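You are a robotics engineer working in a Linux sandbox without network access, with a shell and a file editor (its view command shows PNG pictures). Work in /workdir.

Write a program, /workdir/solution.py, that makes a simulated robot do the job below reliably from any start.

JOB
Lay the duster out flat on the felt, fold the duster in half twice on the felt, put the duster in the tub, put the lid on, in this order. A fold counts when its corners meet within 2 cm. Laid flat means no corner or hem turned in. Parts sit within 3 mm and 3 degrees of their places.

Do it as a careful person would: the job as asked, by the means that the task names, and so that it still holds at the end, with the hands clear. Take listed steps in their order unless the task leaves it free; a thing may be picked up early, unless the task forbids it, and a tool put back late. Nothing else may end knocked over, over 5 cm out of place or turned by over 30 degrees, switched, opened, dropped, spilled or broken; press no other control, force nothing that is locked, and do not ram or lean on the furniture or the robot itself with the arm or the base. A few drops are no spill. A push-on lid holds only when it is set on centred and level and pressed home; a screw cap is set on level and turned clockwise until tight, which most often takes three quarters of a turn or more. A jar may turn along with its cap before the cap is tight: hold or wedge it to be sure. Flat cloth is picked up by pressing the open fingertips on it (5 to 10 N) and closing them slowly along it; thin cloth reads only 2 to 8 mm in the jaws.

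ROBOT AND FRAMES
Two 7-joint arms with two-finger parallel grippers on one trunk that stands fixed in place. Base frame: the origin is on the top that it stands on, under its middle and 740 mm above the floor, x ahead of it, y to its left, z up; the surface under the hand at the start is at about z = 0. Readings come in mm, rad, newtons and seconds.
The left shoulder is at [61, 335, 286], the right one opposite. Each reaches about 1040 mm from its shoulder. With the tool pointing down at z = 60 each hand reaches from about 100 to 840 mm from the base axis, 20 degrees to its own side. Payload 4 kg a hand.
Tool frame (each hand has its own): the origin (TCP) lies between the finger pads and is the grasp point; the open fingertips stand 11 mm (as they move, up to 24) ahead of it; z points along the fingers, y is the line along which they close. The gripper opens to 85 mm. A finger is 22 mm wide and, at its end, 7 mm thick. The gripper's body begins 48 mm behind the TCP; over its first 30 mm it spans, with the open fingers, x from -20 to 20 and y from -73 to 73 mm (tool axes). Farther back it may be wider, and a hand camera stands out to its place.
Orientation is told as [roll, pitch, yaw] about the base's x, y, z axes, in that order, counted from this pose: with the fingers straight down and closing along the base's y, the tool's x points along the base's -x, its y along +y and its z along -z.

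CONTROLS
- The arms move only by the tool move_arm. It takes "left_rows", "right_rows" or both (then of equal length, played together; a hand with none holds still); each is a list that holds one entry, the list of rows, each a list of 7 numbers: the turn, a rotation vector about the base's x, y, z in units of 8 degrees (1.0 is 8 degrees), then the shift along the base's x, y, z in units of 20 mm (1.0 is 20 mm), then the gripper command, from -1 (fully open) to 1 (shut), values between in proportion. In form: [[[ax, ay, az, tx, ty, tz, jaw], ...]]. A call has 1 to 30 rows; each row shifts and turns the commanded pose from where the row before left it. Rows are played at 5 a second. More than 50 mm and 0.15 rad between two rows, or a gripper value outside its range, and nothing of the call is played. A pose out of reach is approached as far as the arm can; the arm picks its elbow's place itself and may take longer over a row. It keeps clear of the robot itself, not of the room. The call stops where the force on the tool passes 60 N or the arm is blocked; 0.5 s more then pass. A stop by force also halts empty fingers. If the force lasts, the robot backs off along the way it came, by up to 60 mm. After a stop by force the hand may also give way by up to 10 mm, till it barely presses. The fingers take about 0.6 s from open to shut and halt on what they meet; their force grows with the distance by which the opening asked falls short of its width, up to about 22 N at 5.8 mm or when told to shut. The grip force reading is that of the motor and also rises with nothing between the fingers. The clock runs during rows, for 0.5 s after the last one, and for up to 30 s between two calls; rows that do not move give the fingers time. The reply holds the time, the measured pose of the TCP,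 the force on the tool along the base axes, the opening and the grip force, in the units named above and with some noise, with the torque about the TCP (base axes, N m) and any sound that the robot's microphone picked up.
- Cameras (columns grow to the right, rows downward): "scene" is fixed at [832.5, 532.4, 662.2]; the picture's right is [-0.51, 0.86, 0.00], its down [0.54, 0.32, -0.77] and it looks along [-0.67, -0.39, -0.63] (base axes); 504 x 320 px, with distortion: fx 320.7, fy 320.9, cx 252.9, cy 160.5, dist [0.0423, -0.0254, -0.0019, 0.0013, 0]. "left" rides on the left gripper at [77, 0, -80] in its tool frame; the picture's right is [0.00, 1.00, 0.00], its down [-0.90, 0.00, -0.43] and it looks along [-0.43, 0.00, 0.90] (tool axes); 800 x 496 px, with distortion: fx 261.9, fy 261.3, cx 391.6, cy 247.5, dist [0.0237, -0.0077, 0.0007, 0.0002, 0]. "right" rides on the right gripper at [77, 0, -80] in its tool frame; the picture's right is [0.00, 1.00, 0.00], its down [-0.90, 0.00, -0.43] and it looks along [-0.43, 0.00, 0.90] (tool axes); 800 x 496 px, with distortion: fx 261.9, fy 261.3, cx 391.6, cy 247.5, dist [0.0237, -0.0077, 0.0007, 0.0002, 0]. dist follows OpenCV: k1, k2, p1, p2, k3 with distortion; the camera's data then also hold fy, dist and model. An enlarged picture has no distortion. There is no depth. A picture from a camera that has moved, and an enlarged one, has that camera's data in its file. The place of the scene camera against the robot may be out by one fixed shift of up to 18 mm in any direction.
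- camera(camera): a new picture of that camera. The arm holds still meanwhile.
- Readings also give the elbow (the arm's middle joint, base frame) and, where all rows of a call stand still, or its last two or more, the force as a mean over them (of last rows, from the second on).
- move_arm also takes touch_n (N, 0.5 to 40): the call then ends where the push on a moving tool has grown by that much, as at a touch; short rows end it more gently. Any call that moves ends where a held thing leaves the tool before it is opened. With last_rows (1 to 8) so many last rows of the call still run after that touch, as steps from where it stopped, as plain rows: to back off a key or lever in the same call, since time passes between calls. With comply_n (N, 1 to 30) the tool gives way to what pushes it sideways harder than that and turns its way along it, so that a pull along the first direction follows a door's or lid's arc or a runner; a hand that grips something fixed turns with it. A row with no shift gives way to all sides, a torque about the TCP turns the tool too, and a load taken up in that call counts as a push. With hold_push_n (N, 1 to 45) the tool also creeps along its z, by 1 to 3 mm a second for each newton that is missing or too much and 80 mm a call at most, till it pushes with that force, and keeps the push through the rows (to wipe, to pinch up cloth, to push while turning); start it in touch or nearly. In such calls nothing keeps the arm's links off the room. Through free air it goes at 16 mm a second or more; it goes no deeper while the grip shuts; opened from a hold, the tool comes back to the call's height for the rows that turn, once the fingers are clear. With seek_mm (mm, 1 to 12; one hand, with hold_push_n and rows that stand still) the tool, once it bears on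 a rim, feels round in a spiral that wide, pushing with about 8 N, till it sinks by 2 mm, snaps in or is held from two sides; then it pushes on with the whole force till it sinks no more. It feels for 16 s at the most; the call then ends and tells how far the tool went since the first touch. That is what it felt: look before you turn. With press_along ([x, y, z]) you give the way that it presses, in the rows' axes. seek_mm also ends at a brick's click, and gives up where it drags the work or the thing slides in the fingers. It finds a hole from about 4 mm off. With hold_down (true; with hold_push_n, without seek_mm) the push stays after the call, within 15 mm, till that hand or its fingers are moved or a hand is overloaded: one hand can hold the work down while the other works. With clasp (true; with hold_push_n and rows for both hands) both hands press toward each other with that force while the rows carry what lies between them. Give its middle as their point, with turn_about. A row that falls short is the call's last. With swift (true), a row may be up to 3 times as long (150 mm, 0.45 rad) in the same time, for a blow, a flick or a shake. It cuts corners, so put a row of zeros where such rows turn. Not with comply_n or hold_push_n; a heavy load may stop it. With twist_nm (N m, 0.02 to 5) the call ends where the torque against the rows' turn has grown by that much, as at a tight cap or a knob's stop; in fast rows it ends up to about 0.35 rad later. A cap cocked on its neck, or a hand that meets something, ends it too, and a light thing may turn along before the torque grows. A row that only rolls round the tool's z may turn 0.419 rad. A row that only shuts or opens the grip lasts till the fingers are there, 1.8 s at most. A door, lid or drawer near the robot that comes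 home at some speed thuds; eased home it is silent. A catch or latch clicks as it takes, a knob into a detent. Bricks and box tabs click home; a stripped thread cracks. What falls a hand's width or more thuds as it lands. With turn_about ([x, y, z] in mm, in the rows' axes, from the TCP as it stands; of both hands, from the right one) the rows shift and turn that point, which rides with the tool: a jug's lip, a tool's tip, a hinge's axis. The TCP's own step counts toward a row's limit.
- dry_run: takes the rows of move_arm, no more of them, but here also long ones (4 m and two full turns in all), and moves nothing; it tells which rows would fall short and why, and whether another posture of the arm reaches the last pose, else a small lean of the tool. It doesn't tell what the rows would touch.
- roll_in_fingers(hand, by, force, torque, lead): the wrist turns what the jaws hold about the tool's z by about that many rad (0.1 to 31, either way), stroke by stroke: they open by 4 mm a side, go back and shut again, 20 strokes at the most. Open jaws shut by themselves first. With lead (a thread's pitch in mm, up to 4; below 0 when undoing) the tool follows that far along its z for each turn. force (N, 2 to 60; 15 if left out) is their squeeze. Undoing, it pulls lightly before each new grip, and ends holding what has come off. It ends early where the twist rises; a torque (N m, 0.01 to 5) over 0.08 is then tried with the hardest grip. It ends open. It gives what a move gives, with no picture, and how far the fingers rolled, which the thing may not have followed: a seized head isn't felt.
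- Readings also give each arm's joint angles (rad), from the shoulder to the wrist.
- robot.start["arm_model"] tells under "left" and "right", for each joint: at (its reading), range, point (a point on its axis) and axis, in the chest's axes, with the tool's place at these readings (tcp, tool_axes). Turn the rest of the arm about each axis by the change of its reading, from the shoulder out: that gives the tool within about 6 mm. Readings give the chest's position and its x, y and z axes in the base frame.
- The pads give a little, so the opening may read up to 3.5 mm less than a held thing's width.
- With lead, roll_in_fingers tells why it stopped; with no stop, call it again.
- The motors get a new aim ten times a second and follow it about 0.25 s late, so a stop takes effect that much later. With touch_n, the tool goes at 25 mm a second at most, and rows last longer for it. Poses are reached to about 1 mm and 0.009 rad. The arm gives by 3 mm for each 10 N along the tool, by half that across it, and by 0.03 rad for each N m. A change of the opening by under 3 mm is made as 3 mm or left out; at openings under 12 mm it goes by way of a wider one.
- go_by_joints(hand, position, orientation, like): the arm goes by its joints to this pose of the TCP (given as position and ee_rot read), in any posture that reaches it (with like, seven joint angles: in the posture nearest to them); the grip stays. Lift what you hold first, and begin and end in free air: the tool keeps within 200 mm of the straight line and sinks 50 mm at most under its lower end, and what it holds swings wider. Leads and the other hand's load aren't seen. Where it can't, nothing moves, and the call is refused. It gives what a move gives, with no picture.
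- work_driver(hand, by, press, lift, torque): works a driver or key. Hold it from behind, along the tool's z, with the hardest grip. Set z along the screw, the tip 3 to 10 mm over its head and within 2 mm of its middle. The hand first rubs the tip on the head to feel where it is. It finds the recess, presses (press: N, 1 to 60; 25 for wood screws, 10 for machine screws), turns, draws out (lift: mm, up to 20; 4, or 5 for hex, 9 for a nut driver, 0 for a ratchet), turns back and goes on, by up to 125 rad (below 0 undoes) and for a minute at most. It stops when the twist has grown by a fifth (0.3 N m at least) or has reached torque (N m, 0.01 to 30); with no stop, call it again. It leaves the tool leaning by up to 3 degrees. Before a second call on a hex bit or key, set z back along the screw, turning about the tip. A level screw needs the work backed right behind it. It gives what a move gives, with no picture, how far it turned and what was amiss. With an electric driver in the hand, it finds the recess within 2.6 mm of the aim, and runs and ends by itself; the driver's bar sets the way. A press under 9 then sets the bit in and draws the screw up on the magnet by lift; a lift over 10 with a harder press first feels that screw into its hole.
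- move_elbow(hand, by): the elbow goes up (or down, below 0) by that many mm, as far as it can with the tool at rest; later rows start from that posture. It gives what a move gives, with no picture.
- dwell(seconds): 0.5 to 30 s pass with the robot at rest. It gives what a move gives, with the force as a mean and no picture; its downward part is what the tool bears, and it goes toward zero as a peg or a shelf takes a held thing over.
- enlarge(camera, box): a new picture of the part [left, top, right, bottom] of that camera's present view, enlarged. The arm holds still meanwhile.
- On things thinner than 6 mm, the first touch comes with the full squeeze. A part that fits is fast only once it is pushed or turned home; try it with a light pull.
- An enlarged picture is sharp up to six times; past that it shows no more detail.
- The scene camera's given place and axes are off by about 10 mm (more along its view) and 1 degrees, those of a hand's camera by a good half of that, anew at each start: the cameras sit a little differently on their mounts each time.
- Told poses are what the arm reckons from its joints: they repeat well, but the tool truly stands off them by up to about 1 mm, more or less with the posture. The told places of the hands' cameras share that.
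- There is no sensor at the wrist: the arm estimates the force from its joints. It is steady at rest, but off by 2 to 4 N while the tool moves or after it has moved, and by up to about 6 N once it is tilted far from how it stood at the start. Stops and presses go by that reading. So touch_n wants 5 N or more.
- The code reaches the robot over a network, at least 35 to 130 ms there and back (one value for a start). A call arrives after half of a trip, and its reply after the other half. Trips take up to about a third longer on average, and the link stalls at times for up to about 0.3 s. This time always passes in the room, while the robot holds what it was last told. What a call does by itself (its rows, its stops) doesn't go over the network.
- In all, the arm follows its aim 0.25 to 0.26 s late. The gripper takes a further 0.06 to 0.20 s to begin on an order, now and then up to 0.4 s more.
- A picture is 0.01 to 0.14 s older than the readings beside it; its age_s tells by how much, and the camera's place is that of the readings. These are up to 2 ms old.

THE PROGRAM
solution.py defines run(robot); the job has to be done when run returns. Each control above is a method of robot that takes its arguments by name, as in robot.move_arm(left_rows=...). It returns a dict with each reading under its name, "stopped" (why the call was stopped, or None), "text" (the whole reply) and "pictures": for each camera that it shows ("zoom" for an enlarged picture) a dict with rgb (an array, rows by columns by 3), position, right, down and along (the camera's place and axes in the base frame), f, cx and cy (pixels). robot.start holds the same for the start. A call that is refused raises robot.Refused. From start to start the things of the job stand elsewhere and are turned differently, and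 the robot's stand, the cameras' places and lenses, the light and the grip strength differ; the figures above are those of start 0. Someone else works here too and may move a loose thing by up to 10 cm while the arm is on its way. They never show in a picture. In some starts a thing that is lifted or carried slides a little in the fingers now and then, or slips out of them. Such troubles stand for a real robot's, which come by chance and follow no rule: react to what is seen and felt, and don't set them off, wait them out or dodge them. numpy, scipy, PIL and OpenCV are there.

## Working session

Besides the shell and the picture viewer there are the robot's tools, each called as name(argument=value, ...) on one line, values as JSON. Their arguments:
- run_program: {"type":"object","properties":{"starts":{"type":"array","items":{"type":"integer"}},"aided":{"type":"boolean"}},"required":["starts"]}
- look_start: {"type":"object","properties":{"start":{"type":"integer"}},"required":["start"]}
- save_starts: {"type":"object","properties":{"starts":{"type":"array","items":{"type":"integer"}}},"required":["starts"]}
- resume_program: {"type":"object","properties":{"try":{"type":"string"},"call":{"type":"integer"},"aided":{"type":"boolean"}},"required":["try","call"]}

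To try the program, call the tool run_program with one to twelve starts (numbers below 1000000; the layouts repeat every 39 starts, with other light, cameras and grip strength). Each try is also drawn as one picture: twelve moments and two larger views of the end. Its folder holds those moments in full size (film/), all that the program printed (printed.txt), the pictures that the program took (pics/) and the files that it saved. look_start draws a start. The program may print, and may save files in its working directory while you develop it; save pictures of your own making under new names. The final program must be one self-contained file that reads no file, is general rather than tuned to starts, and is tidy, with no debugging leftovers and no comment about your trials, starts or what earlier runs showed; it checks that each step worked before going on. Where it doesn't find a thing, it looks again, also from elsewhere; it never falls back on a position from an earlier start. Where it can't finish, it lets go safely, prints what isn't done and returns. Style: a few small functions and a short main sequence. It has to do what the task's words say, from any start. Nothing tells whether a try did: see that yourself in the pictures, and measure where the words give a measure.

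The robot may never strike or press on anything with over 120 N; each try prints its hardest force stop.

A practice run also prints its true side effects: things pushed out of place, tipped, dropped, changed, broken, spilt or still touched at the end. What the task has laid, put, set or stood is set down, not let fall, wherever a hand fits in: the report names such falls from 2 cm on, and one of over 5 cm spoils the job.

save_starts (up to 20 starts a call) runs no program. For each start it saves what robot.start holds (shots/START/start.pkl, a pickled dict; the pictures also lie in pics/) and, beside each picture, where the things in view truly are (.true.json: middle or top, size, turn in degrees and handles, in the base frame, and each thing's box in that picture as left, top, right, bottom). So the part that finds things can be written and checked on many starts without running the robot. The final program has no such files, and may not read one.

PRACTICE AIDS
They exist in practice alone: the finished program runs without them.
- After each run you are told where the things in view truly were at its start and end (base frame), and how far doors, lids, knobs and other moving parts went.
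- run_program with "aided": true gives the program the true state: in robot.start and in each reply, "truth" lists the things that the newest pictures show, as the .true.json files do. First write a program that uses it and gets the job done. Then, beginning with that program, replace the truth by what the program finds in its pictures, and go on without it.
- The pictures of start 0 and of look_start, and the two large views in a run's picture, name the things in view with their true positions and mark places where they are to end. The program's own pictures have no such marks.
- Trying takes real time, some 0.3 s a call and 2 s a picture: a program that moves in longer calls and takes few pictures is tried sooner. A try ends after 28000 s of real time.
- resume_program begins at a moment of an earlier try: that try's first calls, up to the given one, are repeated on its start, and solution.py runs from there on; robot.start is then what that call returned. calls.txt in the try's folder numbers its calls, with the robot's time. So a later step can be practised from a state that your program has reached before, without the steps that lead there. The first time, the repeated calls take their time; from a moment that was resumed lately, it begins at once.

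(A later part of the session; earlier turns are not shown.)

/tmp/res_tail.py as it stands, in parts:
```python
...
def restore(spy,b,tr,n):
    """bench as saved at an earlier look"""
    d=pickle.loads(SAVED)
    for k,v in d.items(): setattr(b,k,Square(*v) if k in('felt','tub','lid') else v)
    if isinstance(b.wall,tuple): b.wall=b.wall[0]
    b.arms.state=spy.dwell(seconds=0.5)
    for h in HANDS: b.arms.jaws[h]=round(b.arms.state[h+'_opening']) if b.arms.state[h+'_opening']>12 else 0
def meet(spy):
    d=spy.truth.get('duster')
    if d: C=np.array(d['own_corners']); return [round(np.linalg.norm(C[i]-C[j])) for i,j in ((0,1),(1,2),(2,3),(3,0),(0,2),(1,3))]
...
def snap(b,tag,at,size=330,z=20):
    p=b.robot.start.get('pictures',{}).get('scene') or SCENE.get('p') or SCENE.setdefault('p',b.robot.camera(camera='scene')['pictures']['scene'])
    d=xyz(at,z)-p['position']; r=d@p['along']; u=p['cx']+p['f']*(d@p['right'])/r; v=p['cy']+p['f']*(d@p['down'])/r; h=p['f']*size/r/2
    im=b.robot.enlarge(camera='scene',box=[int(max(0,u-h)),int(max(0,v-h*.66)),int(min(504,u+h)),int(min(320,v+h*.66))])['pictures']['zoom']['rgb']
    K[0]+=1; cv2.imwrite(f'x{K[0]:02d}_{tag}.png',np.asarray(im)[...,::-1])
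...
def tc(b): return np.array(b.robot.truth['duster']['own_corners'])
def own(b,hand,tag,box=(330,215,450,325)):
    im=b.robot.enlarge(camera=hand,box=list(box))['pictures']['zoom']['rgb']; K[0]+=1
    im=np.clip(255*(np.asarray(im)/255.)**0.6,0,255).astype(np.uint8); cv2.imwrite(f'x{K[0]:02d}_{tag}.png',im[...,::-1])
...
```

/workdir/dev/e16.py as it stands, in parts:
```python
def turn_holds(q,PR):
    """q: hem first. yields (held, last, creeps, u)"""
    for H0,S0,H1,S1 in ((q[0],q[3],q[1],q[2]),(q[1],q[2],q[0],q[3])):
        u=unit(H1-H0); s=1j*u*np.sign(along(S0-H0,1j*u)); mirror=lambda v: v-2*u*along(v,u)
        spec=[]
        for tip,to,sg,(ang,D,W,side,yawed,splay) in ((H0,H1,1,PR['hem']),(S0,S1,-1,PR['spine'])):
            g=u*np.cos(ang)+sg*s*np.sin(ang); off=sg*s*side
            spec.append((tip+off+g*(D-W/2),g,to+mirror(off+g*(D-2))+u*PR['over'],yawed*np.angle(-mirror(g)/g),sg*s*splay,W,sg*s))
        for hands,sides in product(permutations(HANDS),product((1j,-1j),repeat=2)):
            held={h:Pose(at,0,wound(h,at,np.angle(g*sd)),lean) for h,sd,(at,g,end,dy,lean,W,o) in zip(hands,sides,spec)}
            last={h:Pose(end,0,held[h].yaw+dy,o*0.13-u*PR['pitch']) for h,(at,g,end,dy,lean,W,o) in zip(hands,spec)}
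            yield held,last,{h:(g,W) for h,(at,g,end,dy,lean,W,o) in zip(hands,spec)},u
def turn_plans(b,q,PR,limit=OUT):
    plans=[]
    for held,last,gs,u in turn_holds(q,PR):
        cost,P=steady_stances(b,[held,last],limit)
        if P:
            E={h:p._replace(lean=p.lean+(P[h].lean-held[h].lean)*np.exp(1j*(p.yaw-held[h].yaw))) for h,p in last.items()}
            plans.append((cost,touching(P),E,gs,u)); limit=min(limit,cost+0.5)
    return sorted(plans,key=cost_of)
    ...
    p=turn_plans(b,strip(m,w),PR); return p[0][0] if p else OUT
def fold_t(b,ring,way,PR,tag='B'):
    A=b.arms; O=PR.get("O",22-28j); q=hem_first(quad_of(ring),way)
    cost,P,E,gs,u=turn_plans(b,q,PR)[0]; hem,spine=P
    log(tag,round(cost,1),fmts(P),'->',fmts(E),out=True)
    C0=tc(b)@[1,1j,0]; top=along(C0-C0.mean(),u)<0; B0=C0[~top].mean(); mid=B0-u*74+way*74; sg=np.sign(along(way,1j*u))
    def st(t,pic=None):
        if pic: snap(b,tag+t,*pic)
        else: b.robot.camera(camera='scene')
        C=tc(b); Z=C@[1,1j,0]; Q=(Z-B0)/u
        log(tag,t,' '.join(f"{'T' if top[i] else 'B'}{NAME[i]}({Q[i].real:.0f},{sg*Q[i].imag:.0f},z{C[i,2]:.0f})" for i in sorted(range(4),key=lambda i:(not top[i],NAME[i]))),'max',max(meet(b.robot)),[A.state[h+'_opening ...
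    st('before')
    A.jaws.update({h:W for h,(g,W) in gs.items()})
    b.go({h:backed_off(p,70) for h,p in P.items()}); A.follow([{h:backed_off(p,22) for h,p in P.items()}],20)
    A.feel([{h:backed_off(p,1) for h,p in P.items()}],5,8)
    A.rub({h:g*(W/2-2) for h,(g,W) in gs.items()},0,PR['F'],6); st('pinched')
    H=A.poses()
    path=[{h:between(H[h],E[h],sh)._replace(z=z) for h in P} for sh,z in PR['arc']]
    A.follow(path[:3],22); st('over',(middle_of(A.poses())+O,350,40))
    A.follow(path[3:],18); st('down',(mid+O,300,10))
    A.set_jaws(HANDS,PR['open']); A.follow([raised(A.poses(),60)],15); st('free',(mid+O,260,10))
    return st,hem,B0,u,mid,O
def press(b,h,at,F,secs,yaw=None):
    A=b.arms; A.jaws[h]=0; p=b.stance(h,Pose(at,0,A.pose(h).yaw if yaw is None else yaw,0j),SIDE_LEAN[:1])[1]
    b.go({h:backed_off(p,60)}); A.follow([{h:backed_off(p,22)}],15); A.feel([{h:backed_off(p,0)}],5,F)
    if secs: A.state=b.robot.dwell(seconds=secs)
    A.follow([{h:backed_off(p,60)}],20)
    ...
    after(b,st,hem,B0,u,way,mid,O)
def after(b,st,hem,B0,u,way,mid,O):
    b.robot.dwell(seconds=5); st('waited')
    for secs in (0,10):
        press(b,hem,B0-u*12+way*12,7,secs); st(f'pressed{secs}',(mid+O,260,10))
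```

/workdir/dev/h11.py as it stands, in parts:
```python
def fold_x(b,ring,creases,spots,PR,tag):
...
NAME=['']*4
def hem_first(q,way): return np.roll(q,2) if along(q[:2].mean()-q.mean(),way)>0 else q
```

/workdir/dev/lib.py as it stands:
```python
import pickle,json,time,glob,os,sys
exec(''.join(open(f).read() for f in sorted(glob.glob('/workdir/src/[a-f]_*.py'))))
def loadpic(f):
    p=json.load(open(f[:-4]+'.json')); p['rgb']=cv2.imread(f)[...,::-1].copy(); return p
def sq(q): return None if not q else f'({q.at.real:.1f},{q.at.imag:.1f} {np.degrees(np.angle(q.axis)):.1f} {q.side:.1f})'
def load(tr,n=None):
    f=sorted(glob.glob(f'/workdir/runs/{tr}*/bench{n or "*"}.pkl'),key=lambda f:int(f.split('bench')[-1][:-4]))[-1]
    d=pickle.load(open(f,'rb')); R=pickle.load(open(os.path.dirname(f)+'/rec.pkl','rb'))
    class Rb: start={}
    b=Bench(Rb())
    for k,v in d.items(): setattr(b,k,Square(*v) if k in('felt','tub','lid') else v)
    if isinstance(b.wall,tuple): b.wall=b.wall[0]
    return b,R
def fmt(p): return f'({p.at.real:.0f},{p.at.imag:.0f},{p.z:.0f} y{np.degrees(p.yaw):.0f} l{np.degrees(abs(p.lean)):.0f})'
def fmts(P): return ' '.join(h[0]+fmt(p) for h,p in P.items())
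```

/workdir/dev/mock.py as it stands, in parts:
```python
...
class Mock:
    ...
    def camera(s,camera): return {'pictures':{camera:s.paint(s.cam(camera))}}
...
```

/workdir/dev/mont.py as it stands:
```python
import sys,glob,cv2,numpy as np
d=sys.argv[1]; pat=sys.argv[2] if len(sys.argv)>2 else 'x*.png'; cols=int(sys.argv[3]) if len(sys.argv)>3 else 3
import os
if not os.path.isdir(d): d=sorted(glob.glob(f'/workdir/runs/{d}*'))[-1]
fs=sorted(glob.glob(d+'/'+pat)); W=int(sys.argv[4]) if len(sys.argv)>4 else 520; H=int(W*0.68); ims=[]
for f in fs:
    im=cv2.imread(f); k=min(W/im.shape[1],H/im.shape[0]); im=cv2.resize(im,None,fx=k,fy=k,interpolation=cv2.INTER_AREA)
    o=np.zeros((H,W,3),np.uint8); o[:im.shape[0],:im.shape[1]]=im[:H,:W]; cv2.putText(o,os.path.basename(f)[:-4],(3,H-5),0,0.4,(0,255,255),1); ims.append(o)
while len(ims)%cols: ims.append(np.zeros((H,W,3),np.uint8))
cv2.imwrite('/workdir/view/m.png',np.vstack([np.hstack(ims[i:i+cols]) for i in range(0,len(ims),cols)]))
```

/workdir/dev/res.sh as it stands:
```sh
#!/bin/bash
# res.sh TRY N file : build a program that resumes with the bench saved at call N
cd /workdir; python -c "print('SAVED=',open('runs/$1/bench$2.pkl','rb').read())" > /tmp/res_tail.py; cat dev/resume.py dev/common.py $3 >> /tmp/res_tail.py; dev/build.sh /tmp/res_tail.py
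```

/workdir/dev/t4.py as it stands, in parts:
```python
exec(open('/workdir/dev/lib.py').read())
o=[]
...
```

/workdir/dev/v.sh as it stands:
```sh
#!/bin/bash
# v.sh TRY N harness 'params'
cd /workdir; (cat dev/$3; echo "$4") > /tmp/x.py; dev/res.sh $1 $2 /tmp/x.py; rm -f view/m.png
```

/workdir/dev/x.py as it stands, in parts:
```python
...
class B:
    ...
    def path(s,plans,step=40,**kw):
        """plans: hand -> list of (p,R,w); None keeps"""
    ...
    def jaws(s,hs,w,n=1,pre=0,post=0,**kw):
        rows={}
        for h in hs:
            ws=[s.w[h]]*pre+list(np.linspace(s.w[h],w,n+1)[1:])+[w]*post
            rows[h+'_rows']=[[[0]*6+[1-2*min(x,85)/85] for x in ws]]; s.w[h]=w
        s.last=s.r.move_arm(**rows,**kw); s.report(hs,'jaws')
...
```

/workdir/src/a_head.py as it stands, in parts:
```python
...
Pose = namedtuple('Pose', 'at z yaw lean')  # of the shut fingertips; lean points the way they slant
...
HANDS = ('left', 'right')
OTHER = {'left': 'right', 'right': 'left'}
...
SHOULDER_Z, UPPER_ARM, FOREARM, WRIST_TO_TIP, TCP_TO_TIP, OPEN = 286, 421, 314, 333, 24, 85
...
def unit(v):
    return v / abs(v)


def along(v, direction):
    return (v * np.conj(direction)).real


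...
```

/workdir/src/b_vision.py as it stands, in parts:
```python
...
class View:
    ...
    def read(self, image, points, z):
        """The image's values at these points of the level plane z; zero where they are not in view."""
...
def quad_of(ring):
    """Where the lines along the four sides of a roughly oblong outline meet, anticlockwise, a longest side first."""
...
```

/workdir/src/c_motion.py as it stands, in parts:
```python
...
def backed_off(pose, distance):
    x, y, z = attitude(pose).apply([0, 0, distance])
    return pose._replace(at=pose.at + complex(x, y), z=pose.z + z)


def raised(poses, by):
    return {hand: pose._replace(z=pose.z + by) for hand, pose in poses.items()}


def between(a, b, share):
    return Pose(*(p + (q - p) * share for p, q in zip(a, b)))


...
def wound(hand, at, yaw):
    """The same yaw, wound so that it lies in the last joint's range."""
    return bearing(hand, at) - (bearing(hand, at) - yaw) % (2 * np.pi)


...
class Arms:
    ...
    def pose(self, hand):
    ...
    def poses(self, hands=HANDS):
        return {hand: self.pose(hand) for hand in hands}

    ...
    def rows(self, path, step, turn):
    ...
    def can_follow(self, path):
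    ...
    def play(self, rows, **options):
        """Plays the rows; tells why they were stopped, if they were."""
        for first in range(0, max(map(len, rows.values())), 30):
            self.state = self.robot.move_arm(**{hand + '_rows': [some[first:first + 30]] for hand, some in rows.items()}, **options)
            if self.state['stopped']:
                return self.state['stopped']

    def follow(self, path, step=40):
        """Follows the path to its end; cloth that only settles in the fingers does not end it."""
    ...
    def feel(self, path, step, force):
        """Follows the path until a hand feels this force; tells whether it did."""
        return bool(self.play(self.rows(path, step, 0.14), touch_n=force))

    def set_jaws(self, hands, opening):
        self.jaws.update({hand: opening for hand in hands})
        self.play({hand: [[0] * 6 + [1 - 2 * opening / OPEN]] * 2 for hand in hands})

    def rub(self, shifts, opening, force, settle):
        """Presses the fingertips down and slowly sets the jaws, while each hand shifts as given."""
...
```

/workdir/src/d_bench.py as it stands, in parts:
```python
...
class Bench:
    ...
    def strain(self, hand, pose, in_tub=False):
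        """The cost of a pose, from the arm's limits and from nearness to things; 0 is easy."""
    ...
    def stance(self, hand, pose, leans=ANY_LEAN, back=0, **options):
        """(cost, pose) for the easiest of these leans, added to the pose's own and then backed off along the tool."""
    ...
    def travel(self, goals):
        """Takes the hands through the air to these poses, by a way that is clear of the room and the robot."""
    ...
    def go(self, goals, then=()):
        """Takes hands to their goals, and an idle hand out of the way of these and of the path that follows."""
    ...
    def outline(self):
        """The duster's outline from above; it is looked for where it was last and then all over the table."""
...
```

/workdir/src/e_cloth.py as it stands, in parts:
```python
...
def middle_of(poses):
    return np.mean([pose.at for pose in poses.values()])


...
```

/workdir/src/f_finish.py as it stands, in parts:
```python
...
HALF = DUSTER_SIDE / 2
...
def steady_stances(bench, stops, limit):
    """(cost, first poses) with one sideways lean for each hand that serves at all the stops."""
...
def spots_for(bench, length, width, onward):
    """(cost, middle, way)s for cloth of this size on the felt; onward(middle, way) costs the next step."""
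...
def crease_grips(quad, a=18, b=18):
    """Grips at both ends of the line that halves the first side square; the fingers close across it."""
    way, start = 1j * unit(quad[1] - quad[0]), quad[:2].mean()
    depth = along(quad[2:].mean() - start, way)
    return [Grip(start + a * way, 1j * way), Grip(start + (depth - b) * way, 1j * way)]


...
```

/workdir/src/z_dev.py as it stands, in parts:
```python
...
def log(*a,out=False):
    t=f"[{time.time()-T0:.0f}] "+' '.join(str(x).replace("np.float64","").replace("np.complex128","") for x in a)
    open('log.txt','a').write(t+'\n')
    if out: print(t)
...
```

```bash
cd /workdir; mkdir -p /tmp/mm; rm -f /tmp/mm/*; for r in 053 055 056; do for f in runs/${r}*/x*_[ph].png runs/${r}*/x*Bhang.png; do cp $f /tmp/mm/x${r}_$(basename $f); done; done; ls /tmp/mm; for r in 054 055 056; do tail -1 runs/$r*/solution.py | cut -c1-200; grep -a 'B ' runs/$r*/printed.txt | cut -c1-150 | grep -v before; done; rm /tmp/mm/x05[56]_x0[12]*; python dev/mont.py /tmp/mm 'x*.png' 3 460
```

```text
x053_x02_p.png
x053_x03_Bhang.png
x053_x04_h.png
x055_x01_p.png
x055_x02_h.png
x055_x03_p.png
x055_x04_Bhang.png
x055_x05_h.png
x056_x01_p.png
x056_x02_h.png
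x056_x03_p.png
x056_x04_Bhang.png
x056_x05_h.png
P1=dict(w=((46,46),),F=7,bias=0,pitch=0,O=0,want=0.7+0.7j); P2=dict(w=((68,46),),ins=(14,6),F=10,bias=0,pitch=0,O=0)
[90] B 0.8 r(225,40,0 y20 l4) l(339,82,0 y-160 l4) -> r(219,-12,10 y15 l4) l(336,20,10 y-165 l4)
[135] B pinched Ti(-116,10,z1) To(-106,-16,z1) Bi(118,4,z1) Bo(104,2,z1) meet [234, 28, 210, 14] 234 [2.8, 4.4]
[151] B hang Ti(-5,17,z35) To(-14,-23,z57) Bi(14,14,z31) Bo(4,-8,z54) meet [20, 47, 24, 33] 54 [2.8, 2.4]
[182] B free Ti(-15,18,z1) To(11,-30,z1) Bi(-11,19,z1) Bo(15,-7,z1) meet [4, 55, 23, 37] 55 [85.2, 18.4]
P1=dict(w=((46,46),),F=7,bias=0,pitch=0,O=0,want=-0.7+0.7j); P2=dict(w=((68,46),),ins=(14,6),F=10,bias=0,pitch=0,O=0)
[98] B 0.7 r(354,9,0 y-195 l4) l(234,41,0 y-375 l4) -> r(338,34,10 y-195 l4) l(218,65,10 y-375 l4)
[143] B pinched Ti(-121,3,z1) To(-111,-9,z1) Bi(118,11,z1) Bo(114,-4,z3) meet [15, 238, 15, 225] 238 [4.4, 3.2]
[165] B hang Ti(-2,11,z26) To(-13,-6,z46) Bi(5,6,z44) Bo(11,-11,z52) meet [20, 20, 28, 25] 36 [4.0, 3.2]
[207] B free Ti(-18,7,z1) To(-3,-3,z4) Bi(5,7,z2) Bo(16,-12,z1) meet [22, 23, 19, 21] 39 [85.2, 18.0]
P1=dict(w=((46,46),),F=7,bias=0,pitch=0,O=0,want=-0.7-0.7j); P2=dict(w=((68,46),),ins=(14,6),F=10,bias=0,pitch=0,O=0)
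[106] B 0.6 r(334,18,0 y-192 l5) l(232,39,0 y-372 l5) -> r(328,37,10 y-195 l5) l(227,63,10 y-375 l5)
[154] B pinched Ti(-110,17,z16) To(-115,10,z17) Bi(118,-14,z2) Bo(107,-14,z3) meet [223, 11, 231, 9] 235 [2.0, 6.4]
[169] B hang Ti(-15,11,z44) To(-17,14,z43) Bi(20,-15,z35) Bo(12,-11,z54) meet [40, 21, 44, 4] 48 [2.0, 3.2]
[195] B free Ti(-3,9,z11) To(-7,12,z14) Bi(-6,-17,z1) Bo(15,-5,z1) meet [31, 25, 28, 6] 32 [84.8, 18.0]
```

View /workdir/view/m.png

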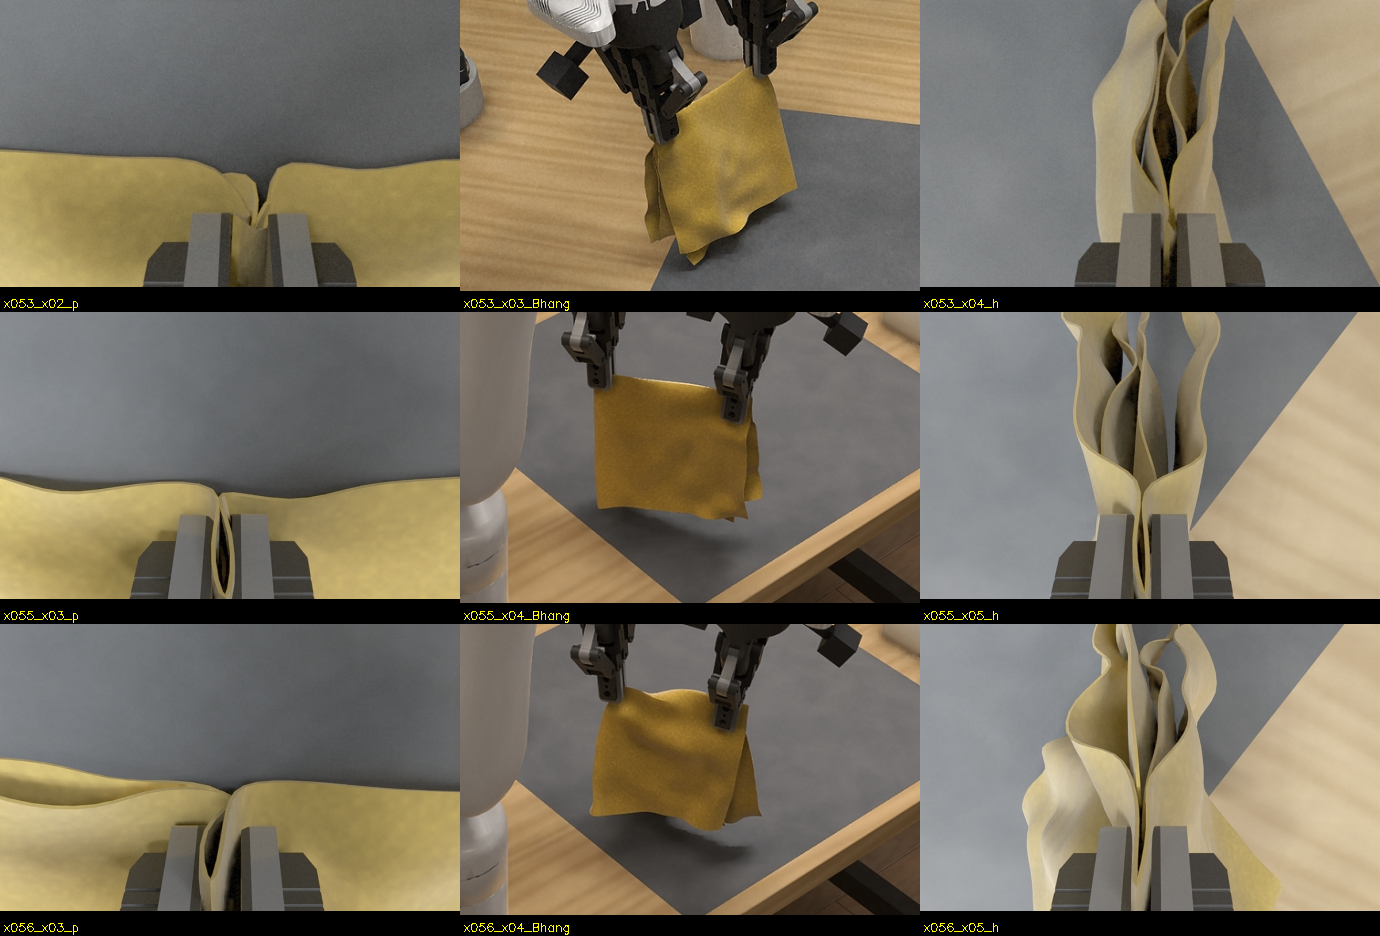

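```bash
cd /workdir; cat > dev/e17.py <<'E'
def frame_of(b,ring,way):
    """closed corner, way to the crease, way to the spine"""
    C=tc(b)@[1,1j,0]; q=quad_of(ring); k=np.argmax(abs(q-C.mean())); O=q[k]
    e=[unit(O-q[k-1]),unit(O-q[(k+1)%4])]; e.sort(key=lambda v:-along(v,way))
    s=1j*way*np.sign(along(e[1],1j*way))
    return O,way,s
def show(b,tag,O,u,s,pic=None):
    if pic is not None: snap(b,tag,O-(u+s)*95+pic,230,10)
    else: b.robot.camera(camera='scene')
    C=tc(b); Z=O-C@[1,1j,0]
    log(tag,' '.join(f"{N2[i]}({along(Z[i],u):.0f},{along(Z[i],s):.0f},z{C[i,2]:.0f})" for i in np.argsort(N2)),'max',max(meet(b.robot)),out=True)
    return Z
def push(b,h,end,way,run,F,wide,mode,hover=0):
    A=b.arms; front=11 if mode=='side' else 7+wide/2
    ax=way if mode=='side' else 1j*way
    cost,p=min([b.stance(h,Pose(end-way*front,0,wound(h,end,np.angle(ax*k)),0j),[0j]) for k in (1,-1)],key=lambda e:e[0]+abs(e[1].yaw-A.pose(h).yaw)/5)
    a=p._replace(at=p.at-way*run); A.jaws[h]=wide
    b.travel({h:backed_off(a,50)}); A.follow([{h:backed_off(a,14)}],20); A.feel([{h:backed_off(a,-3)}],5,5)
    n=int(run/4)+1; sh=way*run/n/20; j=1-2*wide/OPEN
    A.play({h:[[0,0,0,0,0,0,j]]*2+[[0,0,0,sh.real,sh.imag,0,j]]*n+[[0,0,0,0,0,0,j]]*2},hold_push_n=F)
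    return p
def pin(b,h,at,F):
    A=b.arms; A.jaws[h]=0
    cost,p=min([b.stance(h,Pose(at,0,wound(h,at,y),0j)) for y in np.arange(8)*np.pi/4],key=lambda e:e[0]+abs(e[1].yaw-A.pose(h).yaw)/5)
    b.go({h:backed_off(p,50)}); A.follow([{h:backed_off(p,20)}],20); A.feel([{h:backed_off(p,-2)}],5,F)
N2=['']*4
def test(spy,b):
    restore(spy,b,0,0); ring=b.outline(); A=b.arms
    if P2:
        way=WAY; NAME[:]=NM; N1=list(NM)
        way,ring=fold_x(b,ring,[crease_grips(hem_first(quad_of(ring),way),*P2['ins'])],spots_for(b,HALF,HALF,lambda m,w:abs(np.angle((b.tub.at-m)/w))/4),P2,'B')
        N2[:]=[('T' if NAME[i]=='o' else 'B')+N1[i] for i in range(4)]; log('WAY',np.degrees(np.angle(way)),N2,spy.n,out=True)
    else: way=WAY; N2[:]=NM
    O,u,s=frame_of(b,ring,way); Z=show(b,'laid',O,u,s,J['O'])
    h=J['hand']
    if J['pin']: pin(b,OTHER[h],O-(u+s)*J['pin'],8)
    for k,(d,e) in enumerate(((u,s),(s,u))*J['rounds']):
        lo,hi=along(Z,d).min(),along(Z,d).max()
        if hi-lo<8: continue
        far=np.argmax(along(Z,d))
        p=push(b,h,O-d*(lo+J['short'])-e*(along(Z[far],e)-J['in']),d,hi-lo-J['short']+10,J['F'],J['wide'],J['mode'])
        show(b,f'push{k}',O,u,s,J['O'] if k==0 else None)
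        A.follow([{h:p._replace(at=p.at-d*4,z=8)},{h:p._replace(at=p.at-d*6,z=50)}],12); Z=show(b,f'left{k}',O,u,s)
    A.follow([raised(A.poses(),50)],20); show(b,'end',O,u,s,J['O'])
E
cat dev/h11.py dev/e17.py > dev/e17f.py; echo "NAME=['']*4" >> dev/e17f.py; ls runs/058_start2/*.pkl; sed -n '160,166p' runs/058_start2/calls.txt
dev/v.sh 058_start2 23 e17f.py "WAY=np.exp(1j*np.radians(15.4)); NM=list('iooi'); P2=dict(w=((72,46),),ins=(14,6),F=10,bias=0,pitch=0); J=dict(O=22-28j,hand='left',pin=30,rounds=1,short=0,F=4,wide=8,mode='side'); J['in']=6"
```

```text
runs/058_start2/bench22.pkl
runs/058_start2/bench4.pkl
runs/058_start2/rec.pkl
160 296.4 s dry_run
161 300.1 s move_arm
162 300.2 s enlarge
163 300.6 s camera
164 300.8 s camera
165 300.9 s dry_run
166 304.4 s move_armTraceback (most recent call last):
  File "<string>", line 1, in <module>
    print('SAVED=',open('runs/058_start2/bench23.pkl','rb').read())
                   ~~~~^^^^^^^^^^^^^^^^^^^^^^^^^^^^^^^^^^^^
FileNotFoundError: [Errno 2] No such file or directory: 'runs/058_start2/bench23.pkl'
```

resume_program(try="058_start2", call=163, aided=true)

```text
start 2: the program ran to its end; ended at 301 s after 0 calls; force stops 0; side effects: none; picture: runs/059_start2/film.png
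truly, at the start (base frame, mm): duster middle [199.0, 77.0, 17.0], its own corners [[311.0, 62.0, 5.0], [261.0, -10.0, 6.0], [125.0, 131.0, 1.0], [252.0, 153.0, 4.0]], 29% lying open; felt top [474.0, 276.0, 0.0], turned 45.0 degrees; duster tub top [768.0, 477.0, 4.0], turned 46.0 degrees; tub middle [768.0, 477.0, 25.0], turned 46.0 degrees; tub lid middle [545.0, 630.0, 17.0], turned -54.0 degrees
truly, at the end (base frame, mm): duster middle [436.0, 239.0, 3.0], its own corners [[413.0, 80.0, 1.0], [406.0, 82.0, 4.0], [330.0, 365.0, 2.0], [337.0, 365.0, 1.0]], 51% lying open; felt top [474.0, 276.0, 0.0], turned 45.0 degrees; duster tub top [768.0, 477.0, 4.0], turned 46.0 degrees; tub middle [768.0, 477.0, 25.0], turned 46.0 degrees; tub lid middle [545.0, 630.0, 17.0], turned -54.0 degrees
[62] EXC NameError("name 'SAVED' is not defined") [('test', 1154), ('restore', 1070)]
[62] end t 0 calls 0 []
```

```bash
cd /workdir; python dev/mont.py 059 'x0[4-9]*.png' 2 560
```

```text
Traceback (most recent call last):
  File "/workdir/dev/mont.py", line 10, in <module>
    cv2.imwrite('/workdir/view/m.png',np.vstack([np.hstack(ims[i:i+cols]) for i in range(0,len(ims),cols)]))
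                                      ~~~~~~~~~^^^^^^^^^^^^^^^^^^^^^^^^^^^^^^^^^^^^^^^^^^^^^^^^^^^^^^^^^^^^
ValueError: need at least one array to concatenate
```

View /workdir/view/m.png

```text
The path /workdir/view/m.png does not exist. Please provide a valid path.
```

```bash
cd /workdir; cat > dev/last.sh <<'E'
#!/bin/bash
# last.sh pattern cols width : montage of the newest run
cd /workdir; python dev/mont.py $(ls -d runs/* | tail -1) "$1" $2 $3 2>/dev/null
E
chmod +x dev/last.sh
dev/v.sh 058_start2 22 e17f.py "WAY=np.exp(1j*np.radians(15.4)); NM=list('iooi'); P2=dict(w=((72,46),),ins=(14,6),F=10,bias=0,pitch=0); J=dict(O=22-28j,hand='left',pin=30,rounds=1,short=0,F=4,wide=8,mode='side'); J['in']=6"
```

```text
(no output)
```

resume_program(try="058_start2", call=163, aided=true)

```text
start 2: the program ran to its end; ended at 358 s after 38 calls; force stops 0; side effects: duster is still touched; picture: runs/060_start2/film.png
truly, at the start (base frame, mm): duster middle [199.0, 77.0, 17.0], its own corners [[311.0, 62.0, 5.0], [261.0, -10.0, 6.0], [125.0, 131.0, 1.0], [252.0, 153.0, 4.0]], 29% lying open; felt top [474.0, 276.0, 0.0], turned 45.0 degrees; duster tub top [768.0, 477.0, 4.0], turned 46.0 degrees; tub middle [768.0, 477.0, 25.0], turned 46.0 degrees; tub lid middle [545.0, 630.0, 17.0], turned -54.0 degrees
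truly, at the end (base frame, mm): duster middle [458.0, 289.0, 5.0], its own corners [[414.0, 194.0, 2.0], [405.0, 208.0, 1.0], [382.0, 227.0, 1.0], [403.0, 226.0, 2.0]], 29% lying open; felt top [474.0, 276.0, 0.0], turned 45.0 degrees; duster tub top [768.0, 477.0, 4.0], turned 46.0 degrees; tub middle [768.0, 477.0, 25.0], turned 46.0 degrees; tub lid middle [545.0, 630.0, 17.0], turned -54.0 degrees
[7] B 2.2 r(387,227,0 y-164 l11) l(497,258,0 y-164 l4) -> r(402,320,10 y-165 l11) l(512,351,10 y-165 l4)
[41] B pinched Ti(-113,-2,z1) To(-105,1,z2) Bi(119,-7,z3) Bo(100,8,z1) meet [9, 205, 25, 233] 233 [2.9, 3.3]
[56] B hang Ti(-8,-8,z26) To(-6,1,z46) Bi(4,-7,z44) Bo(10,14,z53) meet [22, 22, 24, 22] 39 [2.9, 3.3]
[86] B free Ti(-22,-7,z2) To(-7,-2,z1) Bi(11,-5,z2) Bo(18,14,z1) meet [17, 29, 20, 34] 45 [84.7, 18.0]
[86] WAY 105.37156570097028 ['Ti', 'To', 'Bo', 'Bi'] 23
[87] laid Bi(107,157,z2) Bo(101,176,z1) Ti(141,155,z2) To(125,160,z1) max 45
[109] EXC Hitch('no clear way for the left arm') [('test', 1168), ('push', 1145), ('travel', 516)]
[109] end t 357.2 calls 38 [(0.49), (0.27)]
```

```bash
cd /workdir; dev/last.sh 'x0[4-9]*.png' 2 560
```

```text
(no output)
```

View /workdir/view/m.png

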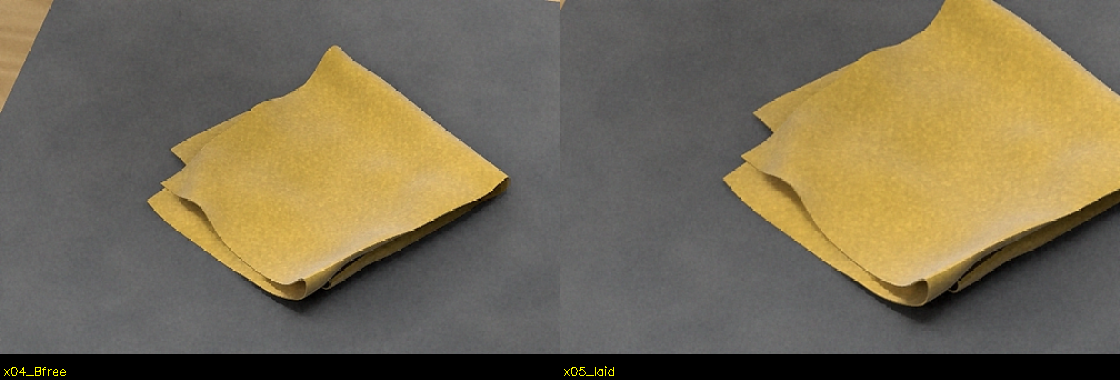

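```bash
cd /workdir; ls runs/060_start2/*.pkl; python - <<'E'
s=open('/workdir/dev/e17.py').read()
s=s.replace("""    s=1j*way*np.sign(along(e[1],1j*way))
    return O,way,s""","""    sg=np.sign(along(e[1],1j*e[0])); u=unit(e[0]+e[1]/(1j*sg))
    return O,u,1j*sg*u""")
open('/workdir/dev/e17.py','w').write(s)
E
cat dev/h11.py dev/e17.py > dev/e17f.py; echo "NAME=['']*4" >> dev/e17f.py
dev/v.sh 060_start2 22 e17f.py "WAY=np.exp(1j*np.radians(105.4)); NM=['Ti', 'To', 'Bo', 'Bi']; P2=None; J=dict(O=22-28j,hand='right',pin=30,rounds=1,short=0,F=4,wide=8,mode='side'); J['in']=6"
```

```text
runs/060_start2/bench22.pkl
runs/060_start2/bench4.pkl
runs/060_start2/rec.pkl
```

resume_program(try="060_start2", call=186, aided=true)

```text
start 2: the program ran to its end; ended at 385 s after 34 calls; force stops 0; side effects: none; picture: runs/061_start2/film.png
truly, at the start (base frame, mm): duster middle [199.0, 77.0, 17.0], its own corners [[311.0, 62.0, 5.0], [261.0, -10.0, 6.0], [125.0, 131.0, 1.0], [252.0, 153.0, 4.0]], 29% lying open; felt top [474.0, 276.0, 0.0], turned 45.0 degrees; duster tub top [768.0, 477.0, 4.0], turned 46.0 degrees; tub middle [768.0, 477.0, 25.0], turned 46.0 degrees; tub lid middle [545.0, 630.0, 17.0], turned -54.0 degrees
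truly, at the end (base frame, mm): duster middle [457.0, 286.0, 4.0], its own corners [[410.0, 194.0, 3.0], [403.0, 205.0, 4.0], [385.0, 227.0, 1.0], [403.0, 221.0, 1.0]], 28% lying open; felt top [474.0, 276.0, 0.0], turned 45.0 degrees; duster tub top [768.0, 477.0, 4.0], turned 46.0 degrees; tub middle [768.0, 477.0, 25.0], turned 46.0 degrees; tub lid middle [545.0, 630.0, 17.0], turned -54.0 degrees
[75] laid Bi(130,139,z2) Bo(127,159,z1) Ti(163,132,z2) To(149,139,z1) max 45
[139] push0 Bi(120,136,z3) Bo(124,159,z3) Ti(127,135,z2) To(127,139,z10) max 24
[147] left0 Bi(131,137,z1) Bo(125,160,z2) Ti(158,134,z6) To(148,138,z5) max 42
[180] push1 Bi(133,133,z10) Bo(126,134,z1) Ti(160,132,z4) To(148,135,z10) max 35
[187] left1 Bi(134,136,z1) Bo(126,153,z1) Ti(161,132,z3) To(150,136,z4) max 41
[191] end Bi(134,136,z1) Bo(126,153,z1) Ti(161,132,z3) To(150,137,z4) max 41
[191] end t 384.3 calls 34 [(0.27)]
```

```bash
cd /workdir; dev/last.sh 'x*.png' 3 500
```

```text
(no output)
```

View /workdir/view/m.png

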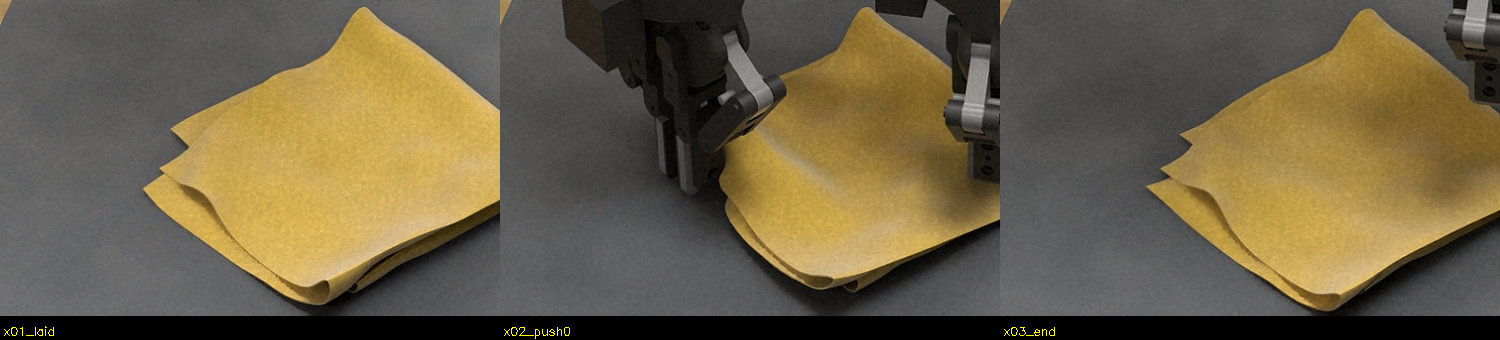

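```bash
cd /workdir; cat > dev/e18.py <<'E'
def test(spy,b):
    restore(spy,b,0,0); A=b.arms; spy.camera(camera='scene')
    first=True
    for D,out,F,tl,side,ang in VAR:
        spy.camera(camera='scene'); C=tc(b)@[1,1j,0]; P={}; cr={}; info={}
        for h,(lo,up,olo) in (('right',(0,1,3)),('left',(3,2,0))):
            u=unit(C[olo]-C[lo]); s=1j*u*np.sign(along(WAY,1j*u)); g=u*np.cos(ang)+s*np.sin(ang)
            tip=(C[lo]+C[up])/2; W=D+out
            at=tip+s*side+g*(D-W/2)
            P[h]=min([Pose(at,0,wound(h,at,np.angle(g*k)),tl*g) for k in (1j,-1j)],key=lambda p:b.strain(h,p)+abs(p.yaw-A.pose(h).yaw)/5)
            cr[h]=g*(W/2-2); info[h]=(lo,up,tip,g); A.jaws[h]=W
        def st():
            spy.camera(camera='scene'); T=tc(b); Z=T@[1,1j,0]
            return ' '.join(h[0]+f"{A.state[h+'_opening']}"+str([(round(along(Z[i]-tip,g)),round(T[i,2])) for i in (lo,up)]).replace(' ','') for h,(lo,up,tip,g) in info.items())
        o=[st()]
        if first: b.go({h:backed_off(p,50) for h,p in P.items()}); first=False
        A.follow([{h:backed_off(p,20) for h,p in P.items()}],20); A.feel([{h:backed_off(p,1) for h,p in P.items()}],5,6)
        A.rub(cr,0,F,4); o.append(st()); H=A.poses()
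        if PIC: own(b,'right',f'p{D}',(310,200,470,320))
        A.play(A.rows([raised(H,35)],12,0.14)); o.append(st())
        A.play(A.rows([raised(H,3)],12,0.14)); A.set_jaws(HANDS,D+out+12); A.play(A.rows([raised(A.poses(),30)],12,0.14)); o.append(st())
        log((D,out,F,tl,side,ang),' | '.join(o),out=True)
E
dev/v.sh 058_start2 22 e18.py "WAY=np.exp(1j*np.radians(15.4)); PIC=0; VAR=[(27,10,6,0.04,12,0),(23,10,6,0.04,12,0),(31,10,6,0.04,12,0),(27,10,6,0,12,0),(32,10,6,0.04,0,0.785),(50,10,6,0.03,12,0)]"
```

```text
(no output)
```

resume_program(try="058_start2", call=163, aided=true)

```text
start 2: the program ran to its end; ended at 384 s after 76 calls; force stops 0; side effects: duster is still touched; picture: runs/062_start2/film.png
truly, at the start (base frame, mm): duster middle [199.0, 77.0, 17.0], its own corners [[311.0, 62.0, 5.0], [261.0, -10.0, 6.0], [125.0, 131.0, 1.0], [252.0, 153.0, 4.0]], 29% lying open; felt top [474.0, 276.0, 0.0], turned 45.0 degrees; duster tub top [768.0, 477.0, 4.0], turned 46.0 degrees; tub middle [768.0, 477.0, 25.0], turned 46.0 degrees; tub lid middle [545.0, 630.0, 17.0], turned -54.0 degrees
truly, at the end (base frame, mm): duster middle [416.0, 234.0, 7.0], its own corners [[356.0, 133.0, 9.0], [396.0, 147.0, 16.0], [336.0, 342.0, 39.0], [345.0, 336.0, 4.0]], 42% lying open; felt top [474.0, 276.0, 0.0], turned 45.0 degrees; duster tub top [768.0, 477.0, 4.0], turned 46.0 degrees; tub middle [768.0, 477.0, 25.0], turned 46.0 degrees; tub lid middle [545.0, 630.0, 17.0], turned -54.0 degrees
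[47] (27, 10, 6, 0.04, 12, 0) r18.0[(-2,1),(2,4)] l84.7[(1,1),(-1,2)] | r3.5[(20,0),(23,15)] l2.4[(15,0),(24,1)] | r2.0[(4,1),(24,48)] l2.4[(18,24),(25,34)] | r49.3[(-1,1),(12,10)] l49.5[(9,1),(10,1)]
[86] (23, 10, 6, 0.04, 12, 0) r49.3[(-7,1),(7,10)] l49.5[(-1,1),(1,1)] | r2.9[(14,0),(19,17)] l9.7[(15,1),(18,26)] | r2.0[(-3,2),(20,48)] l3.3[(20,34),(20,59)] | r45.5[(-5,2),(6,7)] l45.1[(8,1),(-6,16)]
[127] (31, 10, 6, 0.04, 12, 0) r45.5[(-5,2),(5,7)] l45.1[(7,1),(-7,16)] | r2.9[(27,12),(28,20)] l9.9[(23,10),(22,32)] | r2.4[(29,43),(28,52)] l9.7[(25,37),(24,64)] | r53.2[(12,6),(5,16)] l52.8[(4,2),(-2,21)]
[170] (27, 10, 6, 0, 12, 0) r53.2[(2,6),(-2,16)] l52.8[(3,2),(-3,21)] | r3.3[(25,8),(24,27)] l9.7[(19,1),(21,27)] | r3.3[(22,38),(23,57)] l9.7[(9,1),(21,59)] | r49.3[(8,1),(21,7)] l48.8[(3,1),(-2,18)]
[219] (32, 10, 6, 0.04, 0, 0.785) r49.3[(7,1),(-7,7)] l48.8[(3,1),(-3,18)] | r4.8[(27,0),(28,9)] l2.4[(29,1),(28,11)] | r3.5[(29,26),(29,42)] l2.4[(31,35),(31,45)] | r54.3[(25,1),(13,8)] l53.9[(9,1),(4,12)]
[276] (50, 10, 6, 0.03, 12, 0) r54.3[(-14,1),(14,8)] l53.9[(7,1),(-7,12)] | r7.9[(30,0),(44,15)] l3.3[(47,14),(42,53)] | r4.8[(28,24),(47,48)] l3.3[(47,48),(42,87)] | r71.9[(25,9),(23,16)] l71.9[(16,4),(7,39)]
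[276] end t 383.8 calls 76 []
```

```bash
cd /workdir; python - <<'E'
s=open('/workdir/dev/e16.py').read()
s=s.replace("sg*s*splay,W,sg*s))","sg*s*splay+g*PR.get('tilt',0.04),W,sg*s))")
s=s.replace("cost,P=steady_stances(b,[held,last],limit)","cost,P=steady_stances(b,[held,last,{h:between(held[h],last[h],0.5)._replace(z=90) for h in held}],limit)")
s=s.replace("A.follow(path[:3],22); st('over',(middle_of(A.poses())+O,350,40))","A.follow(path[:3],22); st('over',(middle_of(A.poses())+O,350,40))\n    if PR.get('own'): own(b,hem,'over',(310,200,470,320))")
s=s.replace("snap(b,tag+t,*pic)\n        else: b.robot.camera(camera='scene')\n        C=tc(b); Z=C@[1,1j,0]; Q=(Z-B0)","snap(b,tag+t,*pic)\n        else: b.robot.camera(camera='scene')\n        C=tc(b); Z=C@[1,1j,0]; Q=(Z-B0)")
s=s[:s.index('def after')]+'''def crimp(b,h,tip,g,D,W,F):
    A=b.arms; at=tip+g*(D-W/2)
    cost,p=min([b.stance(h,Pose(at,0,wound(h,at,np.angle(g*k)),0j),[0j]) for k in (1j,-1j)],key=lambda e:e[0]+abs(e[1].yaw-A.pose(h).yaw)/5)
    A.jaws[h]=W; b.go({h:backed_off(p,60)}); A.follow([{h:backed_off(p,25)}],20); A.feel([{h:backed_off(p,1)}],5,7)
    A.rub({h:g*(W/2-2)},0,F,4); o=A.state[h+'_opening']; A.play(A.rows([raised(A.poses([h]),5)],12,0.14)); A.set_jaws([h],W+10); A.play(A.rows([raised(A.poses([h]),50)],12,0.14)); return o
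def after(b,st,hem,B0,u,way,mid,O):
    s=1j*u*np.sign(along(way,1j*u))
    press(b,hem,B0-u*12+way*12,7,3); st('pressed',(mid+O,260,10))
    o=crimp(b,hem,B0,unit(s-u),38,32,6); st(f'crimped{o}',(mid+O,260,10))
'''
open('/workdir/dev/e16.py','w').write(s)
E
cat dev/h11.py dev/e16.py > dev/e16f.py; echo "NAME=['']*4" >> dev/e16f.py
cat > /tmp/t3.py <<'E'
exec(open('/workdir/dev/lib.py').read())
src=open('/workdir/dev/e16.py').read(); exec(src[:src.index('def fold_t')]); exec(open('/workdir/dev/h11.py').read().split('\n')[-2])
b,R=load('058_start2',22); ring=R[-1]['ring']; way=np.exp(1j*np.radians(15.4))
for yw in (1,0.5,0):
  P2=dict(hem=(0.785,34,44,0,yw,0),spine=(0,48,46,10,0,0.25),over=8,pitch=0)
  for c,P,E,gs,u in turn_plans(b,hem_first(quad_of(ring),way),P2)[:2]: print(yw,round(c,1),fmts(P),fmts(E))
E
python /tmp/t3.py
```

```text
1 5.0 r(339,363,0 y-119 l7) l(457,368,0 y-164 l15) r(424,96,0 y-209 l13) l(527,149,0 y-164 l7)
0.5 5.0 r(339,363,0 y-119 l7) l(457,368,0 y-164 l15) r(424,96,0 y-164 l14) l(527,149,0 y-164 l7)
0 5.0 r(339,363,0 y-119 l7) l(457,368,0 y-164 l15) r(424,96,0 y-119 l13) l(527,149,0 y-164 l7)
```

```bash
cd /workdir; sed -i "s/o\*0.13-u\*PR/o*PR.get('splay',0.2)-u*PR/" dev/e16.py; python - <<'E'
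s=open('/workdir/dev/e16.py').read()
s=s.replace("path=[{h:between(H[h],E[h],sh)._replace(z=z) for h in P} for sh,z in PR['arc']]","path=[{h:between(H[h],E[h],sh)._replace(z=z,lean=between(H[h],E[h],min(1,4*sh)).lean) for h in P} for sh,z in PR['arc']]\n    if not A.can_follow(path): log('CANNOT',out=True)")
s=s.replace("{h:between(held[h],last[h],0.5)._replace(z=90) for h in held}","{h:between(held[h],last[h],0.5)._replace(z=90,lean=last[h].lean) for h in held}")
open('/workdir/dev/e16.py','w').write(s)
E
cat dev/h11.py dev/e16.py > dev/e16f.py; echo "NAME=['']*4" >> dev/e16f.py; python /tmp/t3.py | head -2
dev/v.sh 058_start2 22 e16f.py "WAY=np.exp(1j*np.radians(15.4)); NM=list('iooi'); P1=None; P2=dict(hem=(0.785,34,44,0,1,0),spine=(0,48,46,10,0,0.25),over=6,pitch=0,F=7,arc=ARC,open=24)"
```

```text
1 5.0 r(339,363,0 y-119 l7) l(457,368,0 y-164 l15) r(424,96,0 y-209 l17) l(527,149,0 y-164 l11)
0.5 5.0 r(339,363,0 y-119 l7) l(457,368,0 y-164 l15) r(424,96,0 y-164 l18) l(527,149,0 y-164 l11)
```

resume_program(try="058_start2", call=163, aided=true)

```text
start 2: the program ran to its end; ended at 362 s after 41 calls; force stops 0; side effects: none; picture: runs/063_start2/film.png
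truly, at the start (base frame, mm): duster middle [199.0, 77.0, 17.0], its own corners [[311.0, 62.0, 5.0], [261.0, -10.0, 6.0], [125.0, 131.0, 1.0], [252.0, 153.0, 4.0]], 29% lying open; felt top [474.0, 276.0, 0.0], turned 45.0 degrees; duster tub top [768.0, 477.0, 4.0], turned 46.0 degrees; tub middle [768.0, 477.0, 25.0], turned 46.0 degrees; tub lid middle [545.0, 630.0, 17.0], turned -54.0 degrees
truly, at the end (base frame, mm): duster middle [464.0, 172.0, 5.0], its own corners [[422.0, 93.0, 2.0], [419.0, 97.0, 8.0], [458.0, 106.0, 23.0], [454.0, 213.0, 7.0]], 23% lying open; felt top [474.0, 276.0, 0.0], turned 45.0 degrees; duster tub top [768.0, 477.0, 4.0], turned 46.0 degrees; tub middle [768.0, 477.0, 25.0], turned 46.0 degrees; tub lid middle [545.0, 630.0, 17.0], turned -54.0 degrees
[4] B 4.9 r(339,363,0 y-119 l7) l(457,368,0 y-164 l15) -> r(424,98,0 y-209 l17) l(526,151,0 y-164 l11)
[6] B before Ti(-293,8,z1) To(-295,1,z2) Bi(2,3,z1) Bo(-2,-3,z4) max 297 [18.0, 84.7]
[34] B pinched Ti(-295,14,z4) To(-282,27,z12) Bi(-8,8,z1) Bo(-14,3,z3) max 287 [2.0, 3.5]
[48] B over Ti(-172,91,z23) To(-143,24,z102) Bi(-8,8,z1) Bo(-14,3,z3) max 185 [2.0, 3.3]
[61] B down Ti(-107,76,z7) To(-8,22,z20) Bi(-2,11,z1) Bo(-5,7,z6) max 124 [2.0, 4.0]
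[71] B free Ti(-111,76,z8) To(-10,28,z38) Bi(-3,10,z1) Bo(-7,6,z4) max 126 [24.0, 24.0]
[113] B pressed Ti(-110,75,z8) To(1,30,z23) Bi(-3,10,z1) Bo(-7,6,z4) max 125 [0.0, 24.0]
[147] B crimped2.4 Ti(-115,79,z7) To(-11,53,z23) Bi(-8,15,z2) Bo(-13,14,z8) max 124 [42.5, 24.0]
[147] end t 361.9 calls 41 [(0.49)]
```

```bash
cd /workdir; dev/last.sh 'x*.png' 3 500; grep -a dry runs/063*/log.txt
```

```text
(no output)
```

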